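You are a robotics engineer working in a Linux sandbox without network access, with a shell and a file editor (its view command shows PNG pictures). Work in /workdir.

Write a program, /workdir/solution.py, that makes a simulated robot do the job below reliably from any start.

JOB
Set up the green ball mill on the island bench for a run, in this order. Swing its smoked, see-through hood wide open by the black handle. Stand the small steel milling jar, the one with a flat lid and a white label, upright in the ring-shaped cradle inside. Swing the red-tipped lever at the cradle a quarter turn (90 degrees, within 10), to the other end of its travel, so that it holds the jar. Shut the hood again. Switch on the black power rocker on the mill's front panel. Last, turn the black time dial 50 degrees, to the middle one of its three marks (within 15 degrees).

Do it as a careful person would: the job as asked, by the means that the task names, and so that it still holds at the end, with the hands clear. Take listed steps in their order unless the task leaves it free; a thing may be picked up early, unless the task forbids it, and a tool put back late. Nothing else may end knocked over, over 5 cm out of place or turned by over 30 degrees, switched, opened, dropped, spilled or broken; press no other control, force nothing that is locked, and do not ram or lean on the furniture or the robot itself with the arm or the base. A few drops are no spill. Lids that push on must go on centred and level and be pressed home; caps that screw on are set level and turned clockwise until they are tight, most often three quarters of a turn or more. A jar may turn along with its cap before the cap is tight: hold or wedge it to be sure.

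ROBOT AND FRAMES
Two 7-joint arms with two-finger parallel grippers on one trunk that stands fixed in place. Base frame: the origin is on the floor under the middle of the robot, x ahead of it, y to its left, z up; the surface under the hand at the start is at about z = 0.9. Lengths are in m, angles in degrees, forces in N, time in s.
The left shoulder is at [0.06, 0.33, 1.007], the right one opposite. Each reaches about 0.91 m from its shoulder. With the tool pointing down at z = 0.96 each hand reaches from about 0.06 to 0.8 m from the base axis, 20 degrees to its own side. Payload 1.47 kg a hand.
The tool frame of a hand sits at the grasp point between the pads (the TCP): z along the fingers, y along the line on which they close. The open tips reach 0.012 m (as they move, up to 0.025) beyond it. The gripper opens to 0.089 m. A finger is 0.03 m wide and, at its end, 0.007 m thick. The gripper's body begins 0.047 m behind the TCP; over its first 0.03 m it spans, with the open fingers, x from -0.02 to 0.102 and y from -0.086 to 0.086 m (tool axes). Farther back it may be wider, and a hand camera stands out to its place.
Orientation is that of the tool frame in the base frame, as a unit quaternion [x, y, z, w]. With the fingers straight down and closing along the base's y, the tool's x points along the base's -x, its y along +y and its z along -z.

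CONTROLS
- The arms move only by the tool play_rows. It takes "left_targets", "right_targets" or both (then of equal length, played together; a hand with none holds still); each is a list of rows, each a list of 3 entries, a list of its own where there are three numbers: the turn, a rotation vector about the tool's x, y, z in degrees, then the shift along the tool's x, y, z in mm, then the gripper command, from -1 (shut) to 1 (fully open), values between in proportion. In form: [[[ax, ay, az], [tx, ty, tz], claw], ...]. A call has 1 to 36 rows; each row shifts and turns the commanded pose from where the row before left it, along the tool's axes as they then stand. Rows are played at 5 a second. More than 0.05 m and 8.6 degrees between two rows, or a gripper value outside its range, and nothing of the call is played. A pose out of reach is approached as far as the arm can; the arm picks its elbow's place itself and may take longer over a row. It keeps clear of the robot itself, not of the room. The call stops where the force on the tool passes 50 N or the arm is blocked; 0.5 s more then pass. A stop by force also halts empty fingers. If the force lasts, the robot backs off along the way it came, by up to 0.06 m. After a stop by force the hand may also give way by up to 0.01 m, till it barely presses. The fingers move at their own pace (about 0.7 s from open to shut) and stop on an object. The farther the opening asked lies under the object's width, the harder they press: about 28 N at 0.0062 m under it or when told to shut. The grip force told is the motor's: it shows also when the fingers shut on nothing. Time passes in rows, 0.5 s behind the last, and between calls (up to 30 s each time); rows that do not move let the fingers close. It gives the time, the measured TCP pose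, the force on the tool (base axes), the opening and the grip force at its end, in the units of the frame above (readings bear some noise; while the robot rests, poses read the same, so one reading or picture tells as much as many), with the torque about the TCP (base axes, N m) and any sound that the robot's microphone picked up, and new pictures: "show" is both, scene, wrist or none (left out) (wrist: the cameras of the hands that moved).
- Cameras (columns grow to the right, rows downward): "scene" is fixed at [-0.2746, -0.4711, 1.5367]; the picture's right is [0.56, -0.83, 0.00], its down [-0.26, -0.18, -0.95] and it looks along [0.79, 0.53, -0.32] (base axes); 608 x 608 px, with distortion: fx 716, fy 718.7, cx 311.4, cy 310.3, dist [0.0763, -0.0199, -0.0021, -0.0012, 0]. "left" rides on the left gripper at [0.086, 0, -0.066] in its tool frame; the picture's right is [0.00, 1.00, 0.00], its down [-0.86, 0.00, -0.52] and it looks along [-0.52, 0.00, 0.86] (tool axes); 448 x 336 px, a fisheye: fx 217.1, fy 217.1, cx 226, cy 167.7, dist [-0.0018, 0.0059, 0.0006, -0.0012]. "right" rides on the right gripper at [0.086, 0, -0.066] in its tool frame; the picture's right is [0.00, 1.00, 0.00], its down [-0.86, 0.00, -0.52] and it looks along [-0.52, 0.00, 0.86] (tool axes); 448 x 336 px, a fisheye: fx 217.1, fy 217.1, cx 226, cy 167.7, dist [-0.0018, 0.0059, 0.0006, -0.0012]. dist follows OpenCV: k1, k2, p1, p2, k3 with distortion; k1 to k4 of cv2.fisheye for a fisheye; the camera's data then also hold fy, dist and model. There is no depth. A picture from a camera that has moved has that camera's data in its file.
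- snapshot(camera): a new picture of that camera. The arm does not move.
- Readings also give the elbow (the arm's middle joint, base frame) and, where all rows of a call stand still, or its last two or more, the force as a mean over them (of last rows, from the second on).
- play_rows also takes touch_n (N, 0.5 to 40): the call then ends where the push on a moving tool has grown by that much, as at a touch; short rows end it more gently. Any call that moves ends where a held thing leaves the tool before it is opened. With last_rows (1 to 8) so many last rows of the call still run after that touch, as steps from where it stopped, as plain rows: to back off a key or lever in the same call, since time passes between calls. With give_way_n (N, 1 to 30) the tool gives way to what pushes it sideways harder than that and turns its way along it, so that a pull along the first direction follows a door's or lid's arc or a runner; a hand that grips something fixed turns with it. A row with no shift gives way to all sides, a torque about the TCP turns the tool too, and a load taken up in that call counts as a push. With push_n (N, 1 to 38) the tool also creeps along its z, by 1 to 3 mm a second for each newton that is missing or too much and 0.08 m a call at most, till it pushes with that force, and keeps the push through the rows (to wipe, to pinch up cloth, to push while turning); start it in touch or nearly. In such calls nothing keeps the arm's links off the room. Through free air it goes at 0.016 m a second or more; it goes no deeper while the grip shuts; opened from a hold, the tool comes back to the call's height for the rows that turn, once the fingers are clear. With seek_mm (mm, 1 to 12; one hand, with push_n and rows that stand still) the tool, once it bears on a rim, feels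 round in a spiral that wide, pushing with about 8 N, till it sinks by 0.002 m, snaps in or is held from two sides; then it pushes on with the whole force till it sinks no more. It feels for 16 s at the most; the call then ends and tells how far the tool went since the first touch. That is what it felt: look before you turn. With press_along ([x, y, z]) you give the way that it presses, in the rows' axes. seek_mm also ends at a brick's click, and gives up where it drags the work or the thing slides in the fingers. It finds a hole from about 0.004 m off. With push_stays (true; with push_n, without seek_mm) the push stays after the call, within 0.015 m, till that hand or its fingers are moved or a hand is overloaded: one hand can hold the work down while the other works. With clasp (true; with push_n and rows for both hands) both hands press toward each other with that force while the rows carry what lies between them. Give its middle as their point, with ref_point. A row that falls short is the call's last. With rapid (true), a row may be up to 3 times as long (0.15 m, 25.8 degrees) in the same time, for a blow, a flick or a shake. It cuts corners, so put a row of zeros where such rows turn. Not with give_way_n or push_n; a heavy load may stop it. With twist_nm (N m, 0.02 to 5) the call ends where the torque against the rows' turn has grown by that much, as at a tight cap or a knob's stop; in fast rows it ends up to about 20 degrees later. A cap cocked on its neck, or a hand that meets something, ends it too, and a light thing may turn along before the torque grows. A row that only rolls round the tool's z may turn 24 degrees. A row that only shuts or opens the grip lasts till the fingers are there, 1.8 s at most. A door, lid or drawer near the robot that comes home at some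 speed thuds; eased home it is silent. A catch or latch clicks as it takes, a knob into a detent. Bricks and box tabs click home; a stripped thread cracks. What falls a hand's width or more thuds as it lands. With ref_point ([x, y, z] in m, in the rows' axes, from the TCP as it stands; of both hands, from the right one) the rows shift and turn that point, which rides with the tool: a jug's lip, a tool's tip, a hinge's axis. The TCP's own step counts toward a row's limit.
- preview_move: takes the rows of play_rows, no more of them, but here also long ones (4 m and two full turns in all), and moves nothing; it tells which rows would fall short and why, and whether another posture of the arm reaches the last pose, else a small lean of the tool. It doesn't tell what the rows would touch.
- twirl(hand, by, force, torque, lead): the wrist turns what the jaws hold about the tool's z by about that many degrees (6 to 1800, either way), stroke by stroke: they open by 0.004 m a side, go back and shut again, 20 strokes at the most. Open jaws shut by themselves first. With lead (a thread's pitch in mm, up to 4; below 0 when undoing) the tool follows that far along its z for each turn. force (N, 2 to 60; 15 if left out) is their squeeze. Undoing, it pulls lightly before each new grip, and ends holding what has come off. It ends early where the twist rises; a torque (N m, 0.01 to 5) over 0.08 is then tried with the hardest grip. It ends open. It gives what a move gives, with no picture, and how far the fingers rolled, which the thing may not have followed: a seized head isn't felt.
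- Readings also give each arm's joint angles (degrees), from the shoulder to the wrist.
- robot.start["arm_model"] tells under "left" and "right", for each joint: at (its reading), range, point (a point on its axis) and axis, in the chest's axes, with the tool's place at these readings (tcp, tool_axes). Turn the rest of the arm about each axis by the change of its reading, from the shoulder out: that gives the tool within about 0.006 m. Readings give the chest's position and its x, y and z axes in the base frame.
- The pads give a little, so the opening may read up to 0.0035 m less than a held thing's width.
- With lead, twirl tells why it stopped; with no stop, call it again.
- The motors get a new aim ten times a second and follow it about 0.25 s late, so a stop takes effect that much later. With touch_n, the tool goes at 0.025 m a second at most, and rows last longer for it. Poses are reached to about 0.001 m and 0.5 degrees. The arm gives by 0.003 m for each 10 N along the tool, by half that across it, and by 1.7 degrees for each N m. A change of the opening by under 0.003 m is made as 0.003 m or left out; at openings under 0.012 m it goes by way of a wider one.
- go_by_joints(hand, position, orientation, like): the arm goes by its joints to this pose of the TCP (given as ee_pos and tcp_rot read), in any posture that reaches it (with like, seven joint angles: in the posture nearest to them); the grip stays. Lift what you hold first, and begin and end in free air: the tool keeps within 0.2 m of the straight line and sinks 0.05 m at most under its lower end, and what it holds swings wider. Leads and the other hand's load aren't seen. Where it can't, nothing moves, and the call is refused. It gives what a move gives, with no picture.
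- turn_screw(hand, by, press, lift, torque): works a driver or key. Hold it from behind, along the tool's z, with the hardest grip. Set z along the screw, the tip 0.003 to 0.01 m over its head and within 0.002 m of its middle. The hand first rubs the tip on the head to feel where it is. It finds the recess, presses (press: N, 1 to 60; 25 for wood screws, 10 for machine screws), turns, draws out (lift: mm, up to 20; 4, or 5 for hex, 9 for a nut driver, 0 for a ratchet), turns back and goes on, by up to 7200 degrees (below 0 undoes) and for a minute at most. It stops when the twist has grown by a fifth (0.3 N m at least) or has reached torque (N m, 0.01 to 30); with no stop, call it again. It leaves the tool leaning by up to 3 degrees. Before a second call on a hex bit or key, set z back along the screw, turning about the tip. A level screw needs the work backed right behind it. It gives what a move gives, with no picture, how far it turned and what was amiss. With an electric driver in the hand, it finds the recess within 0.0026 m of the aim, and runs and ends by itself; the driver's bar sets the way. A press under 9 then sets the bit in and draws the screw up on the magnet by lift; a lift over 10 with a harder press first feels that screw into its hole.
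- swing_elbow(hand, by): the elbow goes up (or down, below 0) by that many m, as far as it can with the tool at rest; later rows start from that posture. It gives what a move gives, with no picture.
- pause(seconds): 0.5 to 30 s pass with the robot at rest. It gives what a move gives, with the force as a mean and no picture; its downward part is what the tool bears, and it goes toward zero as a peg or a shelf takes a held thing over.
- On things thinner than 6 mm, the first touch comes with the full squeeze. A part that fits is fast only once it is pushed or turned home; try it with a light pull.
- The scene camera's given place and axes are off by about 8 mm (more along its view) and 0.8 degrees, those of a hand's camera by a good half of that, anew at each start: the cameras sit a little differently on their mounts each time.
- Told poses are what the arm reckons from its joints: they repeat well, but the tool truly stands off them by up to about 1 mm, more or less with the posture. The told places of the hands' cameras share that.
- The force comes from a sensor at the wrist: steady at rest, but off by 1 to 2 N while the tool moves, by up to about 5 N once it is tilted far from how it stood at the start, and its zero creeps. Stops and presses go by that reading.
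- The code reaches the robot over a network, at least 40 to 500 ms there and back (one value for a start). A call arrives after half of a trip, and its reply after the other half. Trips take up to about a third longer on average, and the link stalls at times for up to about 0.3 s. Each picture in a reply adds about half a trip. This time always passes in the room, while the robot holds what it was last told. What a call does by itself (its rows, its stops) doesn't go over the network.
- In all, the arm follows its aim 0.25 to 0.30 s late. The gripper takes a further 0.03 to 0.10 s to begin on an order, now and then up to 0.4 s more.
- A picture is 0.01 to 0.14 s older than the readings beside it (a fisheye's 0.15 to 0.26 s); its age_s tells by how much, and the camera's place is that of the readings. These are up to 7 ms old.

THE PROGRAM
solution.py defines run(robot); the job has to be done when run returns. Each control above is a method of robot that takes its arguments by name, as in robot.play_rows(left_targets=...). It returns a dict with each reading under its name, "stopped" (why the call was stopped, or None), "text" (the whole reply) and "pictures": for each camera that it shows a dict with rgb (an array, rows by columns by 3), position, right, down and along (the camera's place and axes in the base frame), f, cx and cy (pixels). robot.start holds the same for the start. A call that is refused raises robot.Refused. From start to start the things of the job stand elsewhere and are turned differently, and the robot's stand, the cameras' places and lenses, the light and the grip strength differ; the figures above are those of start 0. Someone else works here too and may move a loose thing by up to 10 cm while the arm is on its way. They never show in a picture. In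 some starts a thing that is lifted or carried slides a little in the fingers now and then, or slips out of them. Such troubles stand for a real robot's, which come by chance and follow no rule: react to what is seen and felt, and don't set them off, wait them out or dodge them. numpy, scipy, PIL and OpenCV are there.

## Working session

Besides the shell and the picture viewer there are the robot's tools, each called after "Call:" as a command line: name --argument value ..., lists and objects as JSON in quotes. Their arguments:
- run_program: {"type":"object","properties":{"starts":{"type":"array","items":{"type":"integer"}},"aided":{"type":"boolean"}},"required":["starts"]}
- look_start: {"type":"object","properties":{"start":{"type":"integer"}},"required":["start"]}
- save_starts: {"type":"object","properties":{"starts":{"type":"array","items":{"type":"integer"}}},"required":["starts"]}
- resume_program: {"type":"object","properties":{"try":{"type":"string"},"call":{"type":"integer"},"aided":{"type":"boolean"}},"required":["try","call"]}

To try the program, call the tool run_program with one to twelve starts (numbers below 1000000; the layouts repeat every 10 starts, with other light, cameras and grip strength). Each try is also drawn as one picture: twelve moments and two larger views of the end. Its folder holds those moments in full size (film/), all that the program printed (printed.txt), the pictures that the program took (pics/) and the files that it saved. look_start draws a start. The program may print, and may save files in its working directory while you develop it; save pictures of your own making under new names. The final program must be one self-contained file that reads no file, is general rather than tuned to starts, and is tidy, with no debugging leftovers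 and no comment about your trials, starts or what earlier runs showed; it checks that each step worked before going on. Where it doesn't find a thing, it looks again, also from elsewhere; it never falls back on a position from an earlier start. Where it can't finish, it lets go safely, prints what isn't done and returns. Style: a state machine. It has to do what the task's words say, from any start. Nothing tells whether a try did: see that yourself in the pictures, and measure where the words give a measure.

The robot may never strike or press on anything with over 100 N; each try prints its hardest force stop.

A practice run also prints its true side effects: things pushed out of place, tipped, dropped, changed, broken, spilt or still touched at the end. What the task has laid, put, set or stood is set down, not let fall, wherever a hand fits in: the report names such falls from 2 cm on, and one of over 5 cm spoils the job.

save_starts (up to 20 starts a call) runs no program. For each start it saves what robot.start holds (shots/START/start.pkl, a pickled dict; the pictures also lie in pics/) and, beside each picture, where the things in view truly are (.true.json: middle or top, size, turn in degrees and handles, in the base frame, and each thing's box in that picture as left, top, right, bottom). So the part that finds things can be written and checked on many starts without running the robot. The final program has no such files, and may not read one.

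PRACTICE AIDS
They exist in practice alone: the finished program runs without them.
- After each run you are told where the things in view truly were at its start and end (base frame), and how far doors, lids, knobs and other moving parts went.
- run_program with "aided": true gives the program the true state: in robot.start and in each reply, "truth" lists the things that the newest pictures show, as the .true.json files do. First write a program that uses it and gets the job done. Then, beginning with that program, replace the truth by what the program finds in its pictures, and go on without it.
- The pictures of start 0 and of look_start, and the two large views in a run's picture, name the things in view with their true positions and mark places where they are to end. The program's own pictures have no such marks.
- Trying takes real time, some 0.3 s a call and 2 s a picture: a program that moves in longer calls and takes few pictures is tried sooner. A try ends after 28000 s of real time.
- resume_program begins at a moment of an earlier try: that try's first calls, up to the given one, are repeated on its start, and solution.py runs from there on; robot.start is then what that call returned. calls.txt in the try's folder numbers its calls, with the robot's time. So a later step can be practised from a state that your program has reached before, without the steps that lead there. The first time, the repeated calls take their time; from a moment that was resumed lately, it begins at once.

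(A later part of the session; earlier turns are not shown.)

Call:
run_program --starts '[100,101,102,103,104,105,106,107,108,109]'

```text
start 100: the program ran to its end; ended at 176 s after 99 calls; force stops 0; side effects: none; picture: runs/022_start100/film.png
truly, at the start (base frame, m): mill hood middle [0.612, -0.09, 1.103], turned to -0.0 degrees (shut 0.0, open 80.0); milling jar middle [0.424, 0.217, 0.929], turned -30.0 degrees; ball mill power switch middle [0.456, 0.01, 0.987], turned to -7.0 degrees (shut -7.0, open 7.0); ball mill time dial middle [0.45, -0.2, 0.984], turned to -0.0 degrees (shut 0.0, open 100.0); pellet press pump handle middle [0.519, 0.27, 1.182], turned to -0.0 degrees (shut 0.0, open 30.0); ball mill start button middle [0.458, -0.262, 0.986], slid to -0.0 (shut 0.0, open 0.003); pellet press release valve middle [0.456, 0.35, 0.957], turned to 90.0 degrees (shut 0.0, open 90.0); powder vial middle [0.393, -0.33, 0.93], turned -90.0 degrees; stirring rod middle [0.34, 0.35, 0.903], turned -88.0 degrees; pellet press ram middle [0.6, 0.41, 1.016], slid to -0.0 (shut 0.0, open 0.012); micro spatula middle [0.36, -0.174, 0.901], turned -84.0 degrees; pellet die middle [0.37, 0.6, 0.935], turned -90.0 degrees; lab balance tare button middle [0.476, -0.63, 0.961], slid to -0.0 (shut 0.0, open 0.002); balance pan middle [0.596, -0.57, 0.993], turned -90.0 degrees
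truly, at the end (base frame, m): mill hood middle [0.612, -0.09, 1.103], turned to -0.0 degrees (shut 0.0, open 80.0); ball mill power switch middle [0.456, 0.01, 0.988], turned to 7.0 degrees (shut -7.0, open 7.0); ball mill time dial middle [0.45, -0.2, 0.984], turned to 51.1 degrees (shut 0.0, open 100.0); pellet press pump handle middle [0.519, 0.27, 1.182], turned to -0.0 degrees (shut 0.0, open 30.0); powder vial middle [0.393, -0.33, 0.93], turned -90.0 degrees; lab balance tare button middle [0.476, -0.63, 0.961], slid to -0.0 (shut 0.0, open 0.002); lab balance side door middle [0.595, -0.671, 1.092], slid to 0.0 (shut 0.0, open 0.108); ball mill start button middle [0.458, -0.262, 0.986], slid to -0.0 (shut 0.0, open 0.003)
truly, parts that move: mill hood turns from 0 (shut) to 80 (open) degrees: -0 at the start, -0 to 80 on the way, -0 at the end; ball mill power switch turns from -7 (shut) to 7 (open) degrees: -7 at the start, -7 to 7 on the way, 7 at the end; ball mill time dial turns from 0 (shut) to 100 (open) degrees: -0 at the start, -0 to 51.1 on the way, 51.1 at the end; pellet press pump handle turns from 0 (shut) to 30 (open) degrees: -0 at the start, -0 to -0 on the way, -0 at the end; ball mill start button slides from 0 (shut) to 3 (open) mm: -0 at the start, -0 to -0 on the way, -0 at the end; pellet press release valve turns from 0 (shut) to 90 (open) degrees: 90 at the start, 90 to 90 on the way, 90 at the end; pellet press ram slides from 0 (shut) to 12 (open) mm: -0 at the start, -0 to -0 on the way, -0 at the end; lab balance tare button slides from 0 (shut) to 2 (open) mm: -0 at the start, -0 to -0 on the way, -0 at the end
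The mill is set up for a run.

start 101: the program ran to its end; ended at 213 s after 99 calls; force stops 0; side effects: none; picture: runs/022_start101/film.png
truly, at the start (base frame, m): mill hood middle [0.612, -0.14, 1.103], turned to -0.0 degrees (shut 0.0, open 80.0); milling jar middle [0.413, 0.159, 0.929], turned 89.0 degrees; ball mill power switch middle [0.456, -0.04, 0.987], turned to -7.0 degrees (shut -7.0, open 7.0); ball mill time dial middle [0.45, -0.25, 0.984], turned to -0.0 degrees (shut 0.0, open 100.0); pellet press pump handle middle [0.519, 0.22, 1.182], turned to -0.0 degrees (shut 0.0, open 30.0); ball mill start button middle [0.458, -0.312, 0.986], slid to -0.0 (shut 0.0, open 0.003); pellet press release valve middle [0.456, 0.3, 0.957], turned to 90.0 degrees (shut 0.0, open 90.0); stirring rod middle [0.34, 0.3, 0.903], turned -88.0 degrees; powder vial middle [0.36, -0.488, 0.93], turned -90.0 degrees; micro spatula middle [0.36, -0.224, 0.901], turned -84.0 degrees; pellet press ram middle [0.6, 0.36, 1.016], slid to -0.0 (shut 0.0, open 0.012); pellet die middle [0.37, 0.55, 0.935], turned -90.0 degrees; polished weld mount middle [0.36, 0.64, 0.909], turned -90.0 degrees
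truly, at the end (base frame, m): mill hood middle [0.612, -0.14, 1.103], turned to -0.0 degrees (shut 0.0, open 80.0); ball mill power switch middle [0.456, -0.04, 0.988], turned to 7.0 degrees (shut -7.0, open 7.0); ball mill time dial middle [0.45, -0.25, 0.984], turned to 50.9 degrees (shut 0.0, open 100.0); pellet press pump handle middle [0.519, 0.22, 1.182], turned to -0.0 degrees (shut 0.0, open 30.0); powder vial middle [0.36, -0.488, 0.93], turned -90.0 degrees; ball mill start button middle [0.458, -0.312, 0.986], slid to -0.0 (shut 0.0, open 0.003); lab balance tare button middle [0.476, -0.68, 0.961], slid to -0.0 (shut 0.0, open 0.002); pellet press release valve middle [0.456, 0.3, 0.957], turned to 90.0 degrees (shut 0.0, open 90.0)
truly, parts that move: mill hood turns from 0 (shut) to 80 (open) degrees: -0 at the start, -0 to 80 on the way, -0 at the end; ball mill power switch turns from -7 (shut) to 7 (open) degrees: -7 at the start, -7 to 7 on the way, 7 at the end; ball mill time dial turns from 0 (shut) to 100 (open) degrees: -0 at the start, -0 to 50.9 on the way, 50.9 at the end; pellet press pump handle turns from 0 (shut) to 30 (open) degrees: -0 at the start, -0 to -0 on the way, -0 at the end; ball mill start button slides from 0 (shut) to 3 (open) mm: -0 at the start, -0 to -0 on the way, -0 at the end; pellet press release valve turns from 0 (shut) to 90 (open) degrees: 90 at the start, 90 to 90 on the way, 90 at the end; pellet press ram slides from 0 (shut) to 12 (open) mm: -0 at the start, -0 to -0 on the way, -0 at the end; mill jar clamp turns from 0 (shut) to 90 (open) degrees: 0 at the start, 0 to 90 on the way, 90 at the end
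The mill is set up for a run.

start 102: the program ran to its end; ended at 219 s after 107 calls; force stops 0; side effects: none; picture: runs/022_start102/film.png
truly, at the start (base frame, m): mill hood middle [0.562, -0.09, 1.103], turned to -0.0 degrees (shut 0.0, open 80.0); milling jar middle [0.333, 0.063, 0.929], turned 78.0 degrees; ball mill power switch middle [0.406, 0.01, 0.987], turned to -7.0 degrees (shut -7.0, open 7.0); ball mill time dial middle [0.4, -0.2, 0.984], turned to -0.0 degrees (shut 0.0, open 100.0); pellet press pump handle middle [0.469, 0.27, 1.182], turned to -0.0 degrees (shut 0.0, open 30.0); ball mill start button middle [0.408, -0.262, 0.986], slid to -0.0 (shut 0.0, open 0.003); pellet press release valve middle [0.406, 0.35, 0.957], turned to 90.0 degrees (shut 0.0, open 90.0); powder vial middle [0.31, -0.402, 0.93], turned -90.0 degrees; pellet press ram middle [0.55, 0.41, 1.016], slid to -0.0 (shut 0.0, open 0.012); stirring rod middle [0.29, 0.35, 0.903], turned -88.0 degrees; micro spatula middle [0.31, -0.174, 0.901], turned -84.0 degrees; balance pan middle [0.546, -0.57, 0.993], turned -90.0 degrees; pellet die middle [0.32, 0.6, 0.935], turned -90.0 degrees; lab balance tare button middle [0.426, -0.63, 0.961], slid to -0.0 (shut 0.0, open 0.002); lab balance side door middle [0.545, -0.671, 1.092], slid to 0.0 (shut 0.0, open 0.108)
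truly, at the end (base frame, m): mill hood middle [0.562, -0.09, 1.103], turned to -0.0 degrees (shut 0.0, open 80.0); ball mill power switch middle [0.406, 0.01, 0.988], turned to 7.0 degrees (shut -7.0, open 7.0); ball mill time dial middle [0.4, -0.2, 0.984], turned to 51.4 degrees (shut 0.0, open 100.0); pellet press pump handle middle [0.469, 0.27, 1.182], turned to -0.0 degrees (shut 0.0, open 30.0); powder vial middle [0.31, -0.402, 0.93], turned -90.0 degrees; lab balance side door middle [0.545, -0.671, 1.092], slid to 0.0 (shut 0.0, open 0.108); lab balance tare button middle [0.426, -0.63, 0.961], slid to -0.0 (shut 0.0, open 0.002); ball mill start button middle [0.408, -0.262, 0.986], slid to -0.0 (shut 0.0, open 0.003); balance pan middle [0.546, -0.57, 0.993], turned -90.0 degrees
truly, parts that move: mill hood turns from 0 (shut) to 80 (open) degrees: -0 at the start, -0 to 80 on the way, -0 at the end; ball mill power switch turns from -7 (shut) to 7 (open) degrees: -7 at the start, -7 to 7 on the way, 7 at the end; ball mill time dial turns from 0 (shut) to 100 (open) degrees: -0 at the start, -0 to 51.4 on the way, 51.4 at the end; pellet press pump handle turns from 0 (shut) to 30 (open) degrees: -0 at the start, -0 to -0 on the way, -0 at the end; ball mill start button slides from 0 (shut) to 3 (open) mm: -0 at the start, -0 to -0 on the way, -0 at the end; pellet press release valve turns from 0 (shut) to 90 (open) degrees: 90 at the start, 90 to 90 on the way, 90 at the end; pellet press ram slides from 0 (shut) to 12 (open) mm: -0 at the start, -0 to -0 on the way, -0 at the end; lab balance tare button slides from 0 (shut) to 2 (open) mm: -0 at the start, -0 to -0 on the way, -0 at the end
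The mill is set up for a run.

start 103: the program ran to its end; ended at 209 s after 114 calls; force stops 0; side effects: none; picture: runs/022_start103/film.png
truly, at the start (base frame, m): mill hood middle [0.562, -0.04, 1.103], turned to -0.0 degrees (shut 0.0, open 80.0); milling jar middle [0.328, 0.162, 0.929], turned -78.0 degrees; ball mill power switch middle [0.406, 0.06, 0.987], turned to -7.0 degrees (shut -7.0, open 7.0); ball mill time dial middle [0.4, -0.15, 0.984], turned to -0.0 degrees (shut 0.0, open 100.0); pellet press pump handle middle [0.469, 0.32, 1.182], turned to -0.0 degrees (shut 0.0, open 30.0); pellet press ram middle [0.55, 0.46, 1.016], slid to -0.0 (shut 0.0, open 0.012); ball mill start button middle [0.408, -0.212, 0.986], slid to -0.0 (shut 0.0, open 0.003); pellet press release valve middle [0.406, 0.4, 0.957], turned to 90.0 degrees (shut 0.0, open 90.0); powder vial middle [0.31, -0.448, 0.93], turned -90.0 degrees; stirring rod middle [0.29, 0.4, 0.903], turned -88.0 degrees; balance pan middle [0.546, -0.52, 0.993], turned -90.0 degrees; lab balance tare button middle [0.426, -0.58, 0.961], slid to -0.0 (shut 0.0, open 0.002); lab balance side door middle [0.545, -0.621, 1.092], slid to 0.0 (shut 0.0, open 0.108); micro spatula middle [0.31, -0.124, 0.901], turned -84.0 degrees
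truly, at the end (base frame, m): mill hood middle [0.562, -0.04, 1.103], turned to -0.0 degrees (shut 0.0, open 80.0); ball mill power switch middle [0.406, 0.06, 0.988], turned to 7.0 degrees (shut -7.0, open 7.0); ball mill time dial middle [0.4, -0.15, 0.984], turned to 46.8 degrees (shut 0.0, open 100.0); pellet press pump handle middle [0.469, 0.32, 1.182], turned to -0.0 degrees (shut 0.0, open 30.0); lab balance side door middle [0.545, -0.621, 1.092], slid to 0.0 (shut 0.0, open 0.108); powder vial middle [0.31, -0.448, 0.93], turned -90.0 degrees; lab balance tare button middle [0.426, -0.58, 0.961], slid to -0.0 (shut 0.0, open 0.002); balance pan middle [0.546, -0.52, 0.993], turned -90.0 degrees; ball mill start button middle [0.408, -0.212, 0.986], slid to -0.0 (shut 0.0, open 0.003); micro spatula middle [0.31, -0.124, 0.901], turned -84.0 degrees
truly, parts that move: mill hood turns from 0 (shut) to 80 (open) degrees: -0 at the start, -0 to 80 on the way, -0 at the end; ball mill power switch turns from -7 (shut) to 7 (open) degrees: -7 at the start, -7 to 7 on the way, 7 at the end; ball mill time dial turns from 0 (shut) to 100 (open) degrees: -0 at the start, -0 to 46.8 on the way, 46.8 at the end; pellet press pump handle turns from 0 (shut) to 30 (open) degrees: -0 at the start, -0 to -0 on the way, -0 at the end; pellet press ram slides from 0 (shut) to 12 (open) mm: -0 at the start, -0 to -0 on the way, -0 at the end; ball mill start button slides from 0 (shut) to 3 (open) mm: -0 at the start, -0 to -0 on the way, -0 at the end; pellet press release valve turns from 0 (shut) to 90 (open) degrees: 90 at the start, 90 to 90 on the way, 90 at the end; lab balance tare button slides from 0 (shut) to 2 (open) mm: -0 at the start, -0 to -0 on the way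, -0 at the end
The mill is set up for a run.

start 104: the program ran to its end; ended at 207 s after 117 calls; force stops 0; side effects: none; picture: runs/022_start104/film.png
truly, at the start (base frame, m): mill hood middle [0.662, -0.09, 1.103], turned to -0.0 degrees (shut 0.0, open 80.0); milling jar middle [0.398, 0.058, 0.929], turned 178.0 degrees; ball mill power switch middle [0.506, 0.01, 0.987], turned to -7.0 degrees (shut -7.0, open 7.0); ball mill time dial middle [0.5, -0.2, 0.984], turned to -0.0 degrees (shut 0.0, open 100.0); pellet press pump handle middle [0.569, 0.27, 1.182], turned to -0.0 degrees (shut 0.0, open 30.0); pellet press release valve middle [0.506, 0.35, 0.957], turned to 90.0 degrees (shut 0.0, open 90.0); ball mill start button middle [0.508, -0.262, 0.986], slid to -0.0 (shut 0.0, open 0.003); pellet press ram middle [0.65, 0.41, 1.016], slid to -0.0 (shut 0.0, open 0.012); stirring rod middle [0.39, 0.35, 0.903], turned -88.0 degrees; powder vial middle [0.41, -0.467, 0.93], turned -90.0 degrees; micro spatula middle [0.41, -0.174, 0.901], turned -84.0 degrees; pellet die middle [0.42, 0.6, 0.935], turned -90.0 degrees; lab balance tare button middle [0.526, -0.63, 0.961], slid to -0.0 (shut 0.0, open 0.002)
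truly, at the end (base frame, m): mill hood middle [0.662, -0.09, 1.103], turned to -0.0 degrees (shut 0.0, open 80.0); ball mill power switch middle [0.506, 0.01, 0.988], turned to 7.0 degrees (shut -7.0, open 7.0); ball mill time dial middle [0.5, -0.2, 0.984], turned to 51.5 degrees (shut 0.0, open 100.0); pellet press pump handle middle [0.569, 0.27, 1.182], turned to -0.0 degrees (shut 0.0, open 30.0); powder vial middle [0.41, -0.467, 0.93], turned -90.0 degrees
truly, parts that move: mill hood turns from 0 (shut) to 80 (open) degrees: -0 at the start, -0 to 80 on the way, -0 at the end; ball mill power switch turns from -7 (shut) to 7 (open) degrees: -7 at the start, -7 to 7 on the way, 7 at the end; ball mill time dial turns from 0 (shut) to 100 (open) degrees: -0 at the start, -0 to 51.5 on the way, 51.5 at the end; pellet press pump handle turns from 0 (shut) to 30 (open) degrees: -0 at the start, -0 to -0 on the way, -0 at the end; pellet press release valve turns from 0 (shut) to 90 (open) degrees: 90 at the start, 90 to 90 on the way, 90 at the end; ball mill start button slides from 0 (shut) to 3 (open) mm: -0 at the start, -0 to -0 on the way, -0 at the end; pellet press ram slides from 0 (shut) to 12 (open) mm: -0 at the start, -0 to -0 on the way, -0 at the end; lab balance tare button slides from 0 (shut) to 2 (open) mm: -0 at the start, -0 to -0 on the way, -0 at the end
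The mill is set up for a run.

start 105: the program ran to its end; ended at 216 s after 122 calls; force stops 0; side effects: none; picture: runs/022_start105/film.png
truly, at the start (base frame, m): mill hood middle [0.612, -0.09, 1.103], turned to -0.0 degrees (shut 0.0, open 80.0); milling jar middle [0.418, 0.268, 0.929], turned -31.0 degrees; ball mill power switch middle [0.456, 0.01, 0.987], turned to -7.0 degrees (shut -7.0, open 7.0); ball mill time dial middle [0.45, -0.2, 0.984], turned to -0.0 degrees (shut 0.0, open 100.0); pellet press pump handle middle [0.519, 0.27, 1.182], turned to -0.0 degrees (shut 0.0, open 30.0); ball mill start button middle [0.458, -0.262, 0.986], slid to -0.0 (shut 0.0, open 0.003); pellet press release valve middle [0.456, 0.35, 0.957], turned to 90.0 degrees (shut 0.0, open 90.0); powder vial middle [0.36, -0.396, 0.93], turned -90.0 degrees; stirring rod middle [0.34, 0.35, 0.903], turned -88.0 degrees; pellet press ram middle [0.6, 0.41, 1.016], slid to -0.0 (shut 0.0, open 0.012); micro spatula middle [0.36, -0.174, 0.901], turned -84.0 degrees; pellet die middle [0.37, 0.6, 0.935], turned -90.0 degrees; lab balance tare button middle [0.476, -0.63, 0.961], slid to -0.0 (shut 0.0, open 0.002); balance pan middle [0.596, -0.57, 0.993], turned -90.0 degrees
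truly, at the end (base frame, m): mill hood middle [0.612, -0.09, 1.103], turned to -0.0 degrees (shut 0.0, open 80.0); ball mill power switch middle [0.456, 0.01, 0.988], turned to 7.0 degrees (shut -7.0, open 7.0); ball mill time dial middle [0.45, -0.2, 0.984], turned to 52.2 degrees (shut 0.0, open 100.0); pellet press pump handle middle [0.519, 0.27, 1.182], turned to -0.0 degrees (shut 0.0, open 30.0); powder vial middle [0.36, -0.396, 0.93], turned -90.0 degrees; lab balance side door middle [0.595, -0.671, 1.092], slid to 0.0 (shut 0.0, open 0.108); lab balance tare button middle [0.476, -0.63, 0.961], slid to -0.0 (shut 0.0, open 0.002); ball mill start button middle [0.458, -0.262, 0.986], slid to -0.0 (shut 0.0, open 0.003)
truly, parts that move: mill hood turns from 0 (shut) to 80 (open) degrees: -0 at the start, -0 to 80 on the way, -0 at the end; ball mill power switch turns from -7 (shut) to 7 (open) degrees: -7 at the start, -7 to 7 on the way, 7 at the end; ball mill time dial turns from 0 (shut) to 100 (open) degrees: -0 at the start, -0 to 52.2 on the way, 52.2 at the end; pellet press pump handle turns from 0 (shut) to 30 (open) degrees: -0 at the start, -0 to -0 on the way, -0 at the end; ball mill start button slides from 0 (shut) to 3 (open) mm: -0 at the start, -0 to -0 on the way, -0 at the end; pellet press release valve turns from 0 (shut) to 90 (open) degrees: 90 at the start, 90 to 90 on the way, 90 at the end; pellet press ram slides from 0 (shut) to 12 (open) mm: -0 at the start, -0 to -0 on the way, -0 at the end; lab balance tare button slides from 0 (shut) to 2 (open) mm: -0 at the start, -0 to -0 on the way, -0 at the end
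Could not stand the jar in the cradle: stopped in row 5 (right hand): the held thing left the tool; the commanded pose is now the measured one
The mill is set up for a run.

start 106: the program ran to its end; ended at 191 s after 104 calls; force stops 0; side effects: none; picture: runs/022_start106/film.png
truly, at the start (base frame, m): mill hood middle [0.662, -0.09, 1.103], turned to -0.0 degrees (shut 0.0, open 80.0); milling jar middle [0.446, 0.237, 0.929], turned -58.0 degrees; ball mill power switch middle [0.506, 0.01, 0.987], turned to -7.0 degrees (shut -7.0, open 7.0); ball mill time dial middle [0.5, -0.2, 0.984], turned to -0.0 degrees (shut 0.0, open 100.0); pellet press pump handle middle [0.569, 0.27, 1.182], turned to -0.0 degrees (shut 0.0, open 30.0); pellet press release valve middle [0.506, 0.35, 0.957], turned to 90.0 degrees (shut 0.0, open 90.0); powder vial middle [0.365, -0.33, 0.93], turned -90.0 degrees; ball mill start button middle [0.508, -0.262, 0.986], slid to -0.0 (shut 0.0, open 0.003); pellet press ram middle [0.65, 0.41, 1.016], slid to -0.0 (shut 0.0, open 0.012); stirring rod middle [0.39, 0.35, 0.903], turned -88.0 degrees; micro spatula middle [0.41, -0.174, 0.901], turned -84.0 degrees; pellet die middle [0.42, 0.6, 0.935], turned -90.0 degrees; lab balance tare button middle [0.526, -0.63, 0.961], slid to -0.0 (shut 0.0, open 0.002)
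truly, at the end (base frame, m): mill hood middle [0.662, -0.09, 1.103], turned to -0.0 degrees (shut 0.0, open 80.0); ball mill power switch middle [0.506, 0.01, 0.988], turned to 7.0 degrees (shut -7.0, open 7.0); ball mill time dial middle [0.5, -0.2, 0.984], turned to 51.4 degrees (shut 0.0, open 100.0); pellet press pump handle middle [0.569, 0.27, 1.182], turned to -0.0 degrees (shut 0.0, open 30.0); powder vial middle [0.365, -0.33, 0.93], turned -90.0 degrees
truly, parts that move: mill hood turns from 0 (shut) to 80 (open) degrees: -0 at the start, -0 to 80 on the way, -0 at the end; ball mill power switch turns from -7 (shut) to 7 (open) degrees: -7 at the start, -7 to 7 on the way, 7 at the end; ball mill time dial turns from 0 (shut) to 100 (open) degrees: -0 at the start, -0 to 51.4 on the way, 51.4 at the end; pellet press pump handle turns from 0 (shut) to 30 (open) degrees: -0 at the start, -0 to -0 on the way, -0 at the end; pellet press release valve turns from 0 (shut) to 90 (open) degrees: 90 at the start, 90 to 90 on the way, 90 at the end; ball mill start button slides from 0 (shut) to 3 (open) mm: -0 at the start, -0 to -0 on the way, -0 at the end; pellet press ram slides from 0 (shut) to 12 (open) mm: -0 at the start, -0 to -0 on the way, -0 at the end; lab balance tare button slides from 0 (shut) to 2 (open) mm: -0 at the start, -0 to -0 on the way, -0 at the end
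The mill is set up for a run.

start 107: the program ran to its end; ended at 185 s after 104 calls; force stops 0; side effects: none; picture: runs/022_start107/film.png
truly, at the start (base frame, m): mill hood middle [0.662, -0.14, 1.103], turned to -0.0 degrees (shut 0.0, open 80.0); milling jar middle [0.457, 0.0, 0.929], turned -18.0 degrees; ball mill power switch middle [0.506, -0.04, 0.987], turned to -7.0 degrees (shut -7.0, open 7.0); ball mill time dial middle [0.5, -0.25, 0.984], turned to -0.0 degrees (shut 0.0, open 100.0); pellet press pump handle middle [0.569, 0.22, 1.182], turned to -0.0 degrees (shut 0.0, open 30.0); pellet press release valve middle [0.506, 0.3, 0.957], turned to 90.0 degrees (shut 0.0, open 90.0); stirring rod middle [0.39, 0.3, 0.903], turned -88.0 degrees; pellet die middle [0.42, 0.55, 0.935], turned -90.0 degrees; pellet press ram middle [0.65, 0.36, 1.016], slid to -0.0 (shut 0.0, open 0.012)
truly, at the end (base frame, m): mill hood middle [0.662, -0.14, 1.103], turned to -0.0 degrees (shut 0.0, open 80.0); ball mill power switch middle [0.506, -0.04, 0.988], turned to 7.0 degrees (shut -7.0, open 7.0); ball mill time dial middle [0.5, -0.25, 0.984], turned to 52.3 degrees (shut 0.0, open 100.0); pellet press pump handle middle [0.569, 0.22, 1.182], turned to -0.0 degrees (shut 0.0, open 30.0); powder vial middle [0.41, -0.566, 0.93], turned -90.0 degrees; ball mill start button middle [0.508, -0.312, 0.986], slid to -0.0 (shut 0.0, open 0.003)
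truly, parts that move: mill hood turns from 0 (shut) to 80 (open) degrees: -0 at the start, -0 to 80 on the way, -0 at the end; ball mill power switch turns from -7 (shut) to 7 (open) degrees: -7 at the start, -7 to 7 on the way, 7 at the end; ball mill time dial turns from 0 (shut) to 100 (open) degrees: -0 at the start, -0 to 52.3 on the way, 52.3 at the end; pellet press pump handle turns from 0 (shut) to 30 (open) degrees: -0 at the start, -0 to -0 on the way, -0 at the end; pellet press release valve turns from 0 (shut) to 90 (open) degrees: 90 at the start, 90 to 90 on the way, 90 at the end; pellet press ram slides from 0 (shut) to 12 (open) mm: -0 at the start, -0 to -0 on the way, -0 at the end; ball mill start button slides from 0 (shut) to 3 (open) mm: -0 at the start, -0 to -0 on the way, -0 at the end; mill jar clamp turns from 0 (shut) to 90 (open) degrees: 0 at the start, 0 to 90 on the way, 90 at the end
The mill is set up for a run.

start 108: the program ran to its end; ended at 194 s after 104 calls; force stops 0; side effects: none; picture: runs/022_start108/film.png
truly, at the start (base frame, m): mill hood middle [0.662, -0.09, 1.103], turned to -0.0 degrees (shut 0.0, open 80.0); milling jar middle [0.455, -0.117, 0.929], turned -95.0 degrees; ball mill power switch middle [0.506, 0.01, 0.987], turned to -7.0 degrees (shut -7.0, open 7.0); ball mill time dial middle [0.5, -0.2, 0.984], turned to -0.0 degrees (shut 0.0, open 100.0); pellet press pump handle middle [0.569, 0.27, 1.182], turned to -0.0 degrees (shut 0.0, open 30.0); pellet press release valve middle [0.506, 0.35, 0.957], turned to 90.0 degrees (shut 0.0, open 90.0); ball mill start button middle [0.508, -0.262, 0.986], slid to -0.0 (shut 0.0, open 0.003); pellet press ram middle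 [0.65, 0.41, 1.016], slid to -0.0 (shut 0.0, open 0.012); stirring rod middle [0.39, 0.35, 0.903], turned -88.0 degrees; powder vial middle [0.41, -0.504, 0.93], turned -90.0 degrees; micro spatula middle [0.41, -0.174, 0.901], turned -84.0 degrees; pellet die middle [0.42, 0.6, 0.935], turned -90.0 degrees; lab balance tare button middle [0.526, -0.63, 0.961], slid to -0.0 (shut 0.0, open 0.002)
truly, at the end (base frame, m): mill hood middle [0.662, -0.09, 1.103], turned to -0.0 degrees (shut 0.0, open 80.0); ball mill power switch middle [0.506, 0.01, 0.988], turned to 7.0 degrees (shut -7.0, open 7.0); ball mill time dial middle [0.5, -0.2, 0.984], turned to 50.6 degrees (shut 0.0, open 100.0); pellet press pump handle middle [0.569, 0.27, 1.182], turned to -0.0 degrees (shut 0.0, open 30.0); powder vial middle [0.41, -0.504, 0.93], turned -90.0 degrees
truly, parts that move: mill hood turns from 0 (shut) to 80 (open) degrees: -0 at the start, -0 to 80 on the way, -0 at the end; ball mill power switch turns from -7 (shut) to 7 (open) degrees: -7 at the start, -7 to 7 on the way, 7 at the end; ball mill time dial turns from 0 (shut) to 100 (open) degrees: -0 at the start, -0 to 50.6 on the way, 50.6 at the end; pellet press pump handle turns from 0 (shut) to 30 (open) degrees: -0 at the start, -0 to -0 on the way, -0 at the end; pellet press release valve turns from 0 (shut) to 90 (open) degrees: 90 at the start, 90 to 90 on the way, 90 at the end; ball mill start button slides from 0 (shut) to 3 (open) mm: -0 at the start, -0 to -0 on the way, -0 at the end; pellet press ram slides from 0 (shut) to 12 (open) mm: -0 at the start, -0 to -0 on the way, -0 at the end; lab balance tare button slides from 0 (shut) to 2 (open) mm: -0 at the start, -0 to -0 on the way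, -0 at the end
The mill is set up for a run.

start 109: the program ran to its end; ended at 181 s after 104 calls; force stops 0; side effects: none; picture: runs/022_start109/film.png
truly, at the start (base frame, m): mill hood middle [0.612, -0.09, 1.103], turned to -0.0 degrees (shut 0.0, open 80.0); milling jar middle [0.394, 0.199, 0.929], turned 40.0 degrees; ball mill power switch middle [0.456, 0.01, 0.987], turned to -7.0 degrees (shut -7.0, open 7.0); ball mill time dial middle [0.45, -0.2, 0.984], turned to -0.0 degrees (shut 0.0, open 100.0); pellet press pump handle middle [0.519, 0.27, 1.182], turned to -0.0 degrees (shut 0.0, open 30.0); ball mill start button middle [0.458, -0.262, 0.986], slid to -0.0 (shut 0.0, open 0.003); pellet press release valve middle [0.456, 0.35, 0.957], turned to 90.0 degrees (shut 0.0, open 90.0); powder vial middle [0.36, -0.365, 0.93], turned -90.0 degrees; stirring rod middle [0.34, 0.35, 0.903], turned -88.0 degrees; pellet press ram middle [0.6, 0.41, 1.016], slid to -0.0 (shut 0.0, open 0.012); micro spatula middle [0.36, -0.174, 0.901], turned -84.0 degrees; pellet die middle [0.37, 0.6, 0.935], turned -90.0 degrees; lab balance tare button middle [0.476, -0.63, 0.961], slid to -0.0 (shut 0.0, open 0.002); balance pan middle [0.596, -0.57, 0.993], turned -90.0 degrees
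truly, at the end (base frame, m): mill hood middle [0.612, -0.09, 1.103], turned to -0.0 degrees (shut 0.0, open 80.0); ball mill power switch middle [0.456, 0.01, 0.988], turned to 7.0 degrees (shut -7.0, open 7.0); ball mill time dial middle [0.45, -0.2, 0.984], turned to 51.4 degrees (shut 0.0, open 100.0); pellet press pump handle middle [0.519, 0.27, 1.182], turned to -0.0 degrees (shut 0.0, open 30.0); powder vial middle [0.36, -0.365, 0.93], turned -90.0 degrees; lab balance tare button middle [0.476, -0.63, 0.961], slid to -0.0 (shut 0.0, open 0.002); lab balance side door middle [0.595, -0.671, 1.092], slid to 0.0 (shut 0.0, open 0.108); ball mill start button middle [0.458, -0.262, 0.986], slid to -0.0 (shut 0.0, open 0.003)
truly, parts that move: mill hood turns from 0 (shut) to 80 (open) degrees: -0 at the start, -0 to 80 on the way, -0 at the end; ball mill power switch turns from -7 (shut) to 7 (open) degrees: -7 at the start, -7 to 7 on the way, 7 at the end; ball mill time dial turns from 0 (shut) to 100 (open) degrees: -0 at the start, -0 to 51.4 on the way, 51.4 at the end; pellet press pump handle turns from 0 (shut) to 30 (open) degrees: -0 at the start, -0 to -0 on the way, -0 at the end; ball mill start button slides from 0 (shut) to 3 (open) mm: -0 at the start, -0 to -0 on the way, -0 at the end; pellet press release valve turns from 0 (shut) to 90 (open) degrees: 90 at the start, 90 to 90 on the way, 90 at the end; pellet press ram slides from 0 (shut) to 12 (open) mm: -0 at the start, -0 to -0 on the way, -0 at the end; lab balance tare button slides from 0 (shut) to 2 (open) mm: -0 at the start, -0 to -0 on the way, -0 at the end
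The mill is set up for a run.
```

```bash
cd /workdir; cmp solution.py dev/core.py && echo same; ls runs | tail -15; ls runs/022_start100 runs/022_start100/pics; cat runs/022_start100/printed.txt; cat runs/022_start100/calls.txt | head -120
```

```text
same
019_start83
019_start86
019_start88
020_start50
021_start50
022_start100
022_start101
022_start102
022_start103
022_start104
022_start105
022_start106
022_start107
022_start108
022_start109
runs/022_start100:
calls.txt
film
film.png
pics
printed.txt
solution.py

runs/022_start100/pics:
000_left.json
000_left.png
000_right.json
000_right.png
000_scene.json
000_scene.png
008_right.json
008_right.png
011_right.json
011_right.png
015_right.json
015_right.png
019_right.json
019_right.png
022_right.json
022_right.png
023_right.json
023_right.png
035_right.json
035_right.png
040_right.json
040_right.png
043_right.json
043_right.png
047_right.json
047_right.png
050_right.json
050_right.png
053_right.json
053_right.png
065_right.json
065_right.png
068_right.json
068_right.png
079_right.json
079_right.png
081_right.json
081_right.png
093_right.json
093_right.png
099_right.json
099_right.png
104_left.json
104_left.png
106_left.json
106_left.png
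108_left.json
108_left.png
118_left.json
118_left.png
120_left.json
120_left.png
The mill is set up for a run.
1 2.2 s play_rows
2 7.9 s play_rows
3 9.8 s play_rows
4 15.4 s play_rows
5 17.9 s play_rows
6 18.0 s snapshot
7 18.6 s preview_move
8 20.3 s play_rows
9 20.4 s snapshot
10 20.6 s preview_move
11 23.4 s play_rows
12 23.5 s snapshot
13 23.8 s preview_move
14 26.9 s play_rows
15 27.0 s snapshot
16 27.4 s preview_move
17 30.0 s play_rows
18 30.1 s snapshot
19 30.5 s snapshot
20 30.7 s preview_move
21 31.8 s play_rows
22 34.6 s play_rows
23 35.9 s play_rows
24 43.4 s play_rows
25 48.0 s play_rows
26 49.1 s play_rows
27 50.8 s play_rows
28 50.9 s snapshot
29 52.6 s play_rows
30 52.8 s preview_move
31 55.4 s play_rows
32 55.5 s snapshot
33 55.7 s preview_move
34 57.4 s play_rows
35 57.5 s snapshot
36 59.8 s preview_move
37 62.1 s play_rows
38 62.2 s snapshot
39 65.3 s preview_move
40 66.9 s play_rows
41 67.0 s snapshot
42 70.8 s play_rows
43 70.9 s snapshot
44 72.8 s play_rows
45 77.7 s play_rows
46 80.4 s play_rows
47 84.8 s play_rows
48 85.9 s play_rows
49 87.5 s play_rows
50 87.7 s preview_move
51 90.2 s play_rows
52 90.3 s snapshot
53 90.5 s preview_move
54 91.6 s play_rows
55 91.7 s snapshot
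56 93.4 s play_rows
57 95.1 s play_rows
58 100.5 s play_rows
59 104.2 s play_rows
60 105.4 s play_rows
61 106.6 s play_rows
62 106.8 s preview_move
63 108.5 s play_rows
64 108.6 s snapshot
65 111.1 s play_rows
66 111.2 s snapshot
67 111.4 s preview_move
68 113.9 s play_rows
69 117.5 s play_rows
70 118.8 s play_rows
71 126.2 s play_rows
72 131.3 s play_rows
73 132.4 s play_rows
74 134.0 s play_rows
75 134.2 s snapshot
76 137.5 s play_rows
77 139.1 s play_rows
78 142.4 s play_rows
79 144.1 s play_rows
80 144.2 s snapshot
81 148.7 s play_rows
82 151.5 s play_rows
83 154.4 s play_rows
84 154.5 s snapshot
85 155.7 s play_rows
86 155.8 s snapshot
87 157.6 s play_rows
88 157.7 s snapshot
89 159.6 s play_rows
90 162.3 s play_rows
91 163.5 s play_rows
92 167.0 s play_rows
93 168.1 s play_rows
94 169.7 s play_rows
95 171.2 s play_rows
96 171.3 s snapshot
97 172.6 s play_rows
98 172.7 s snapshot
99 176.1 s play_rows
```

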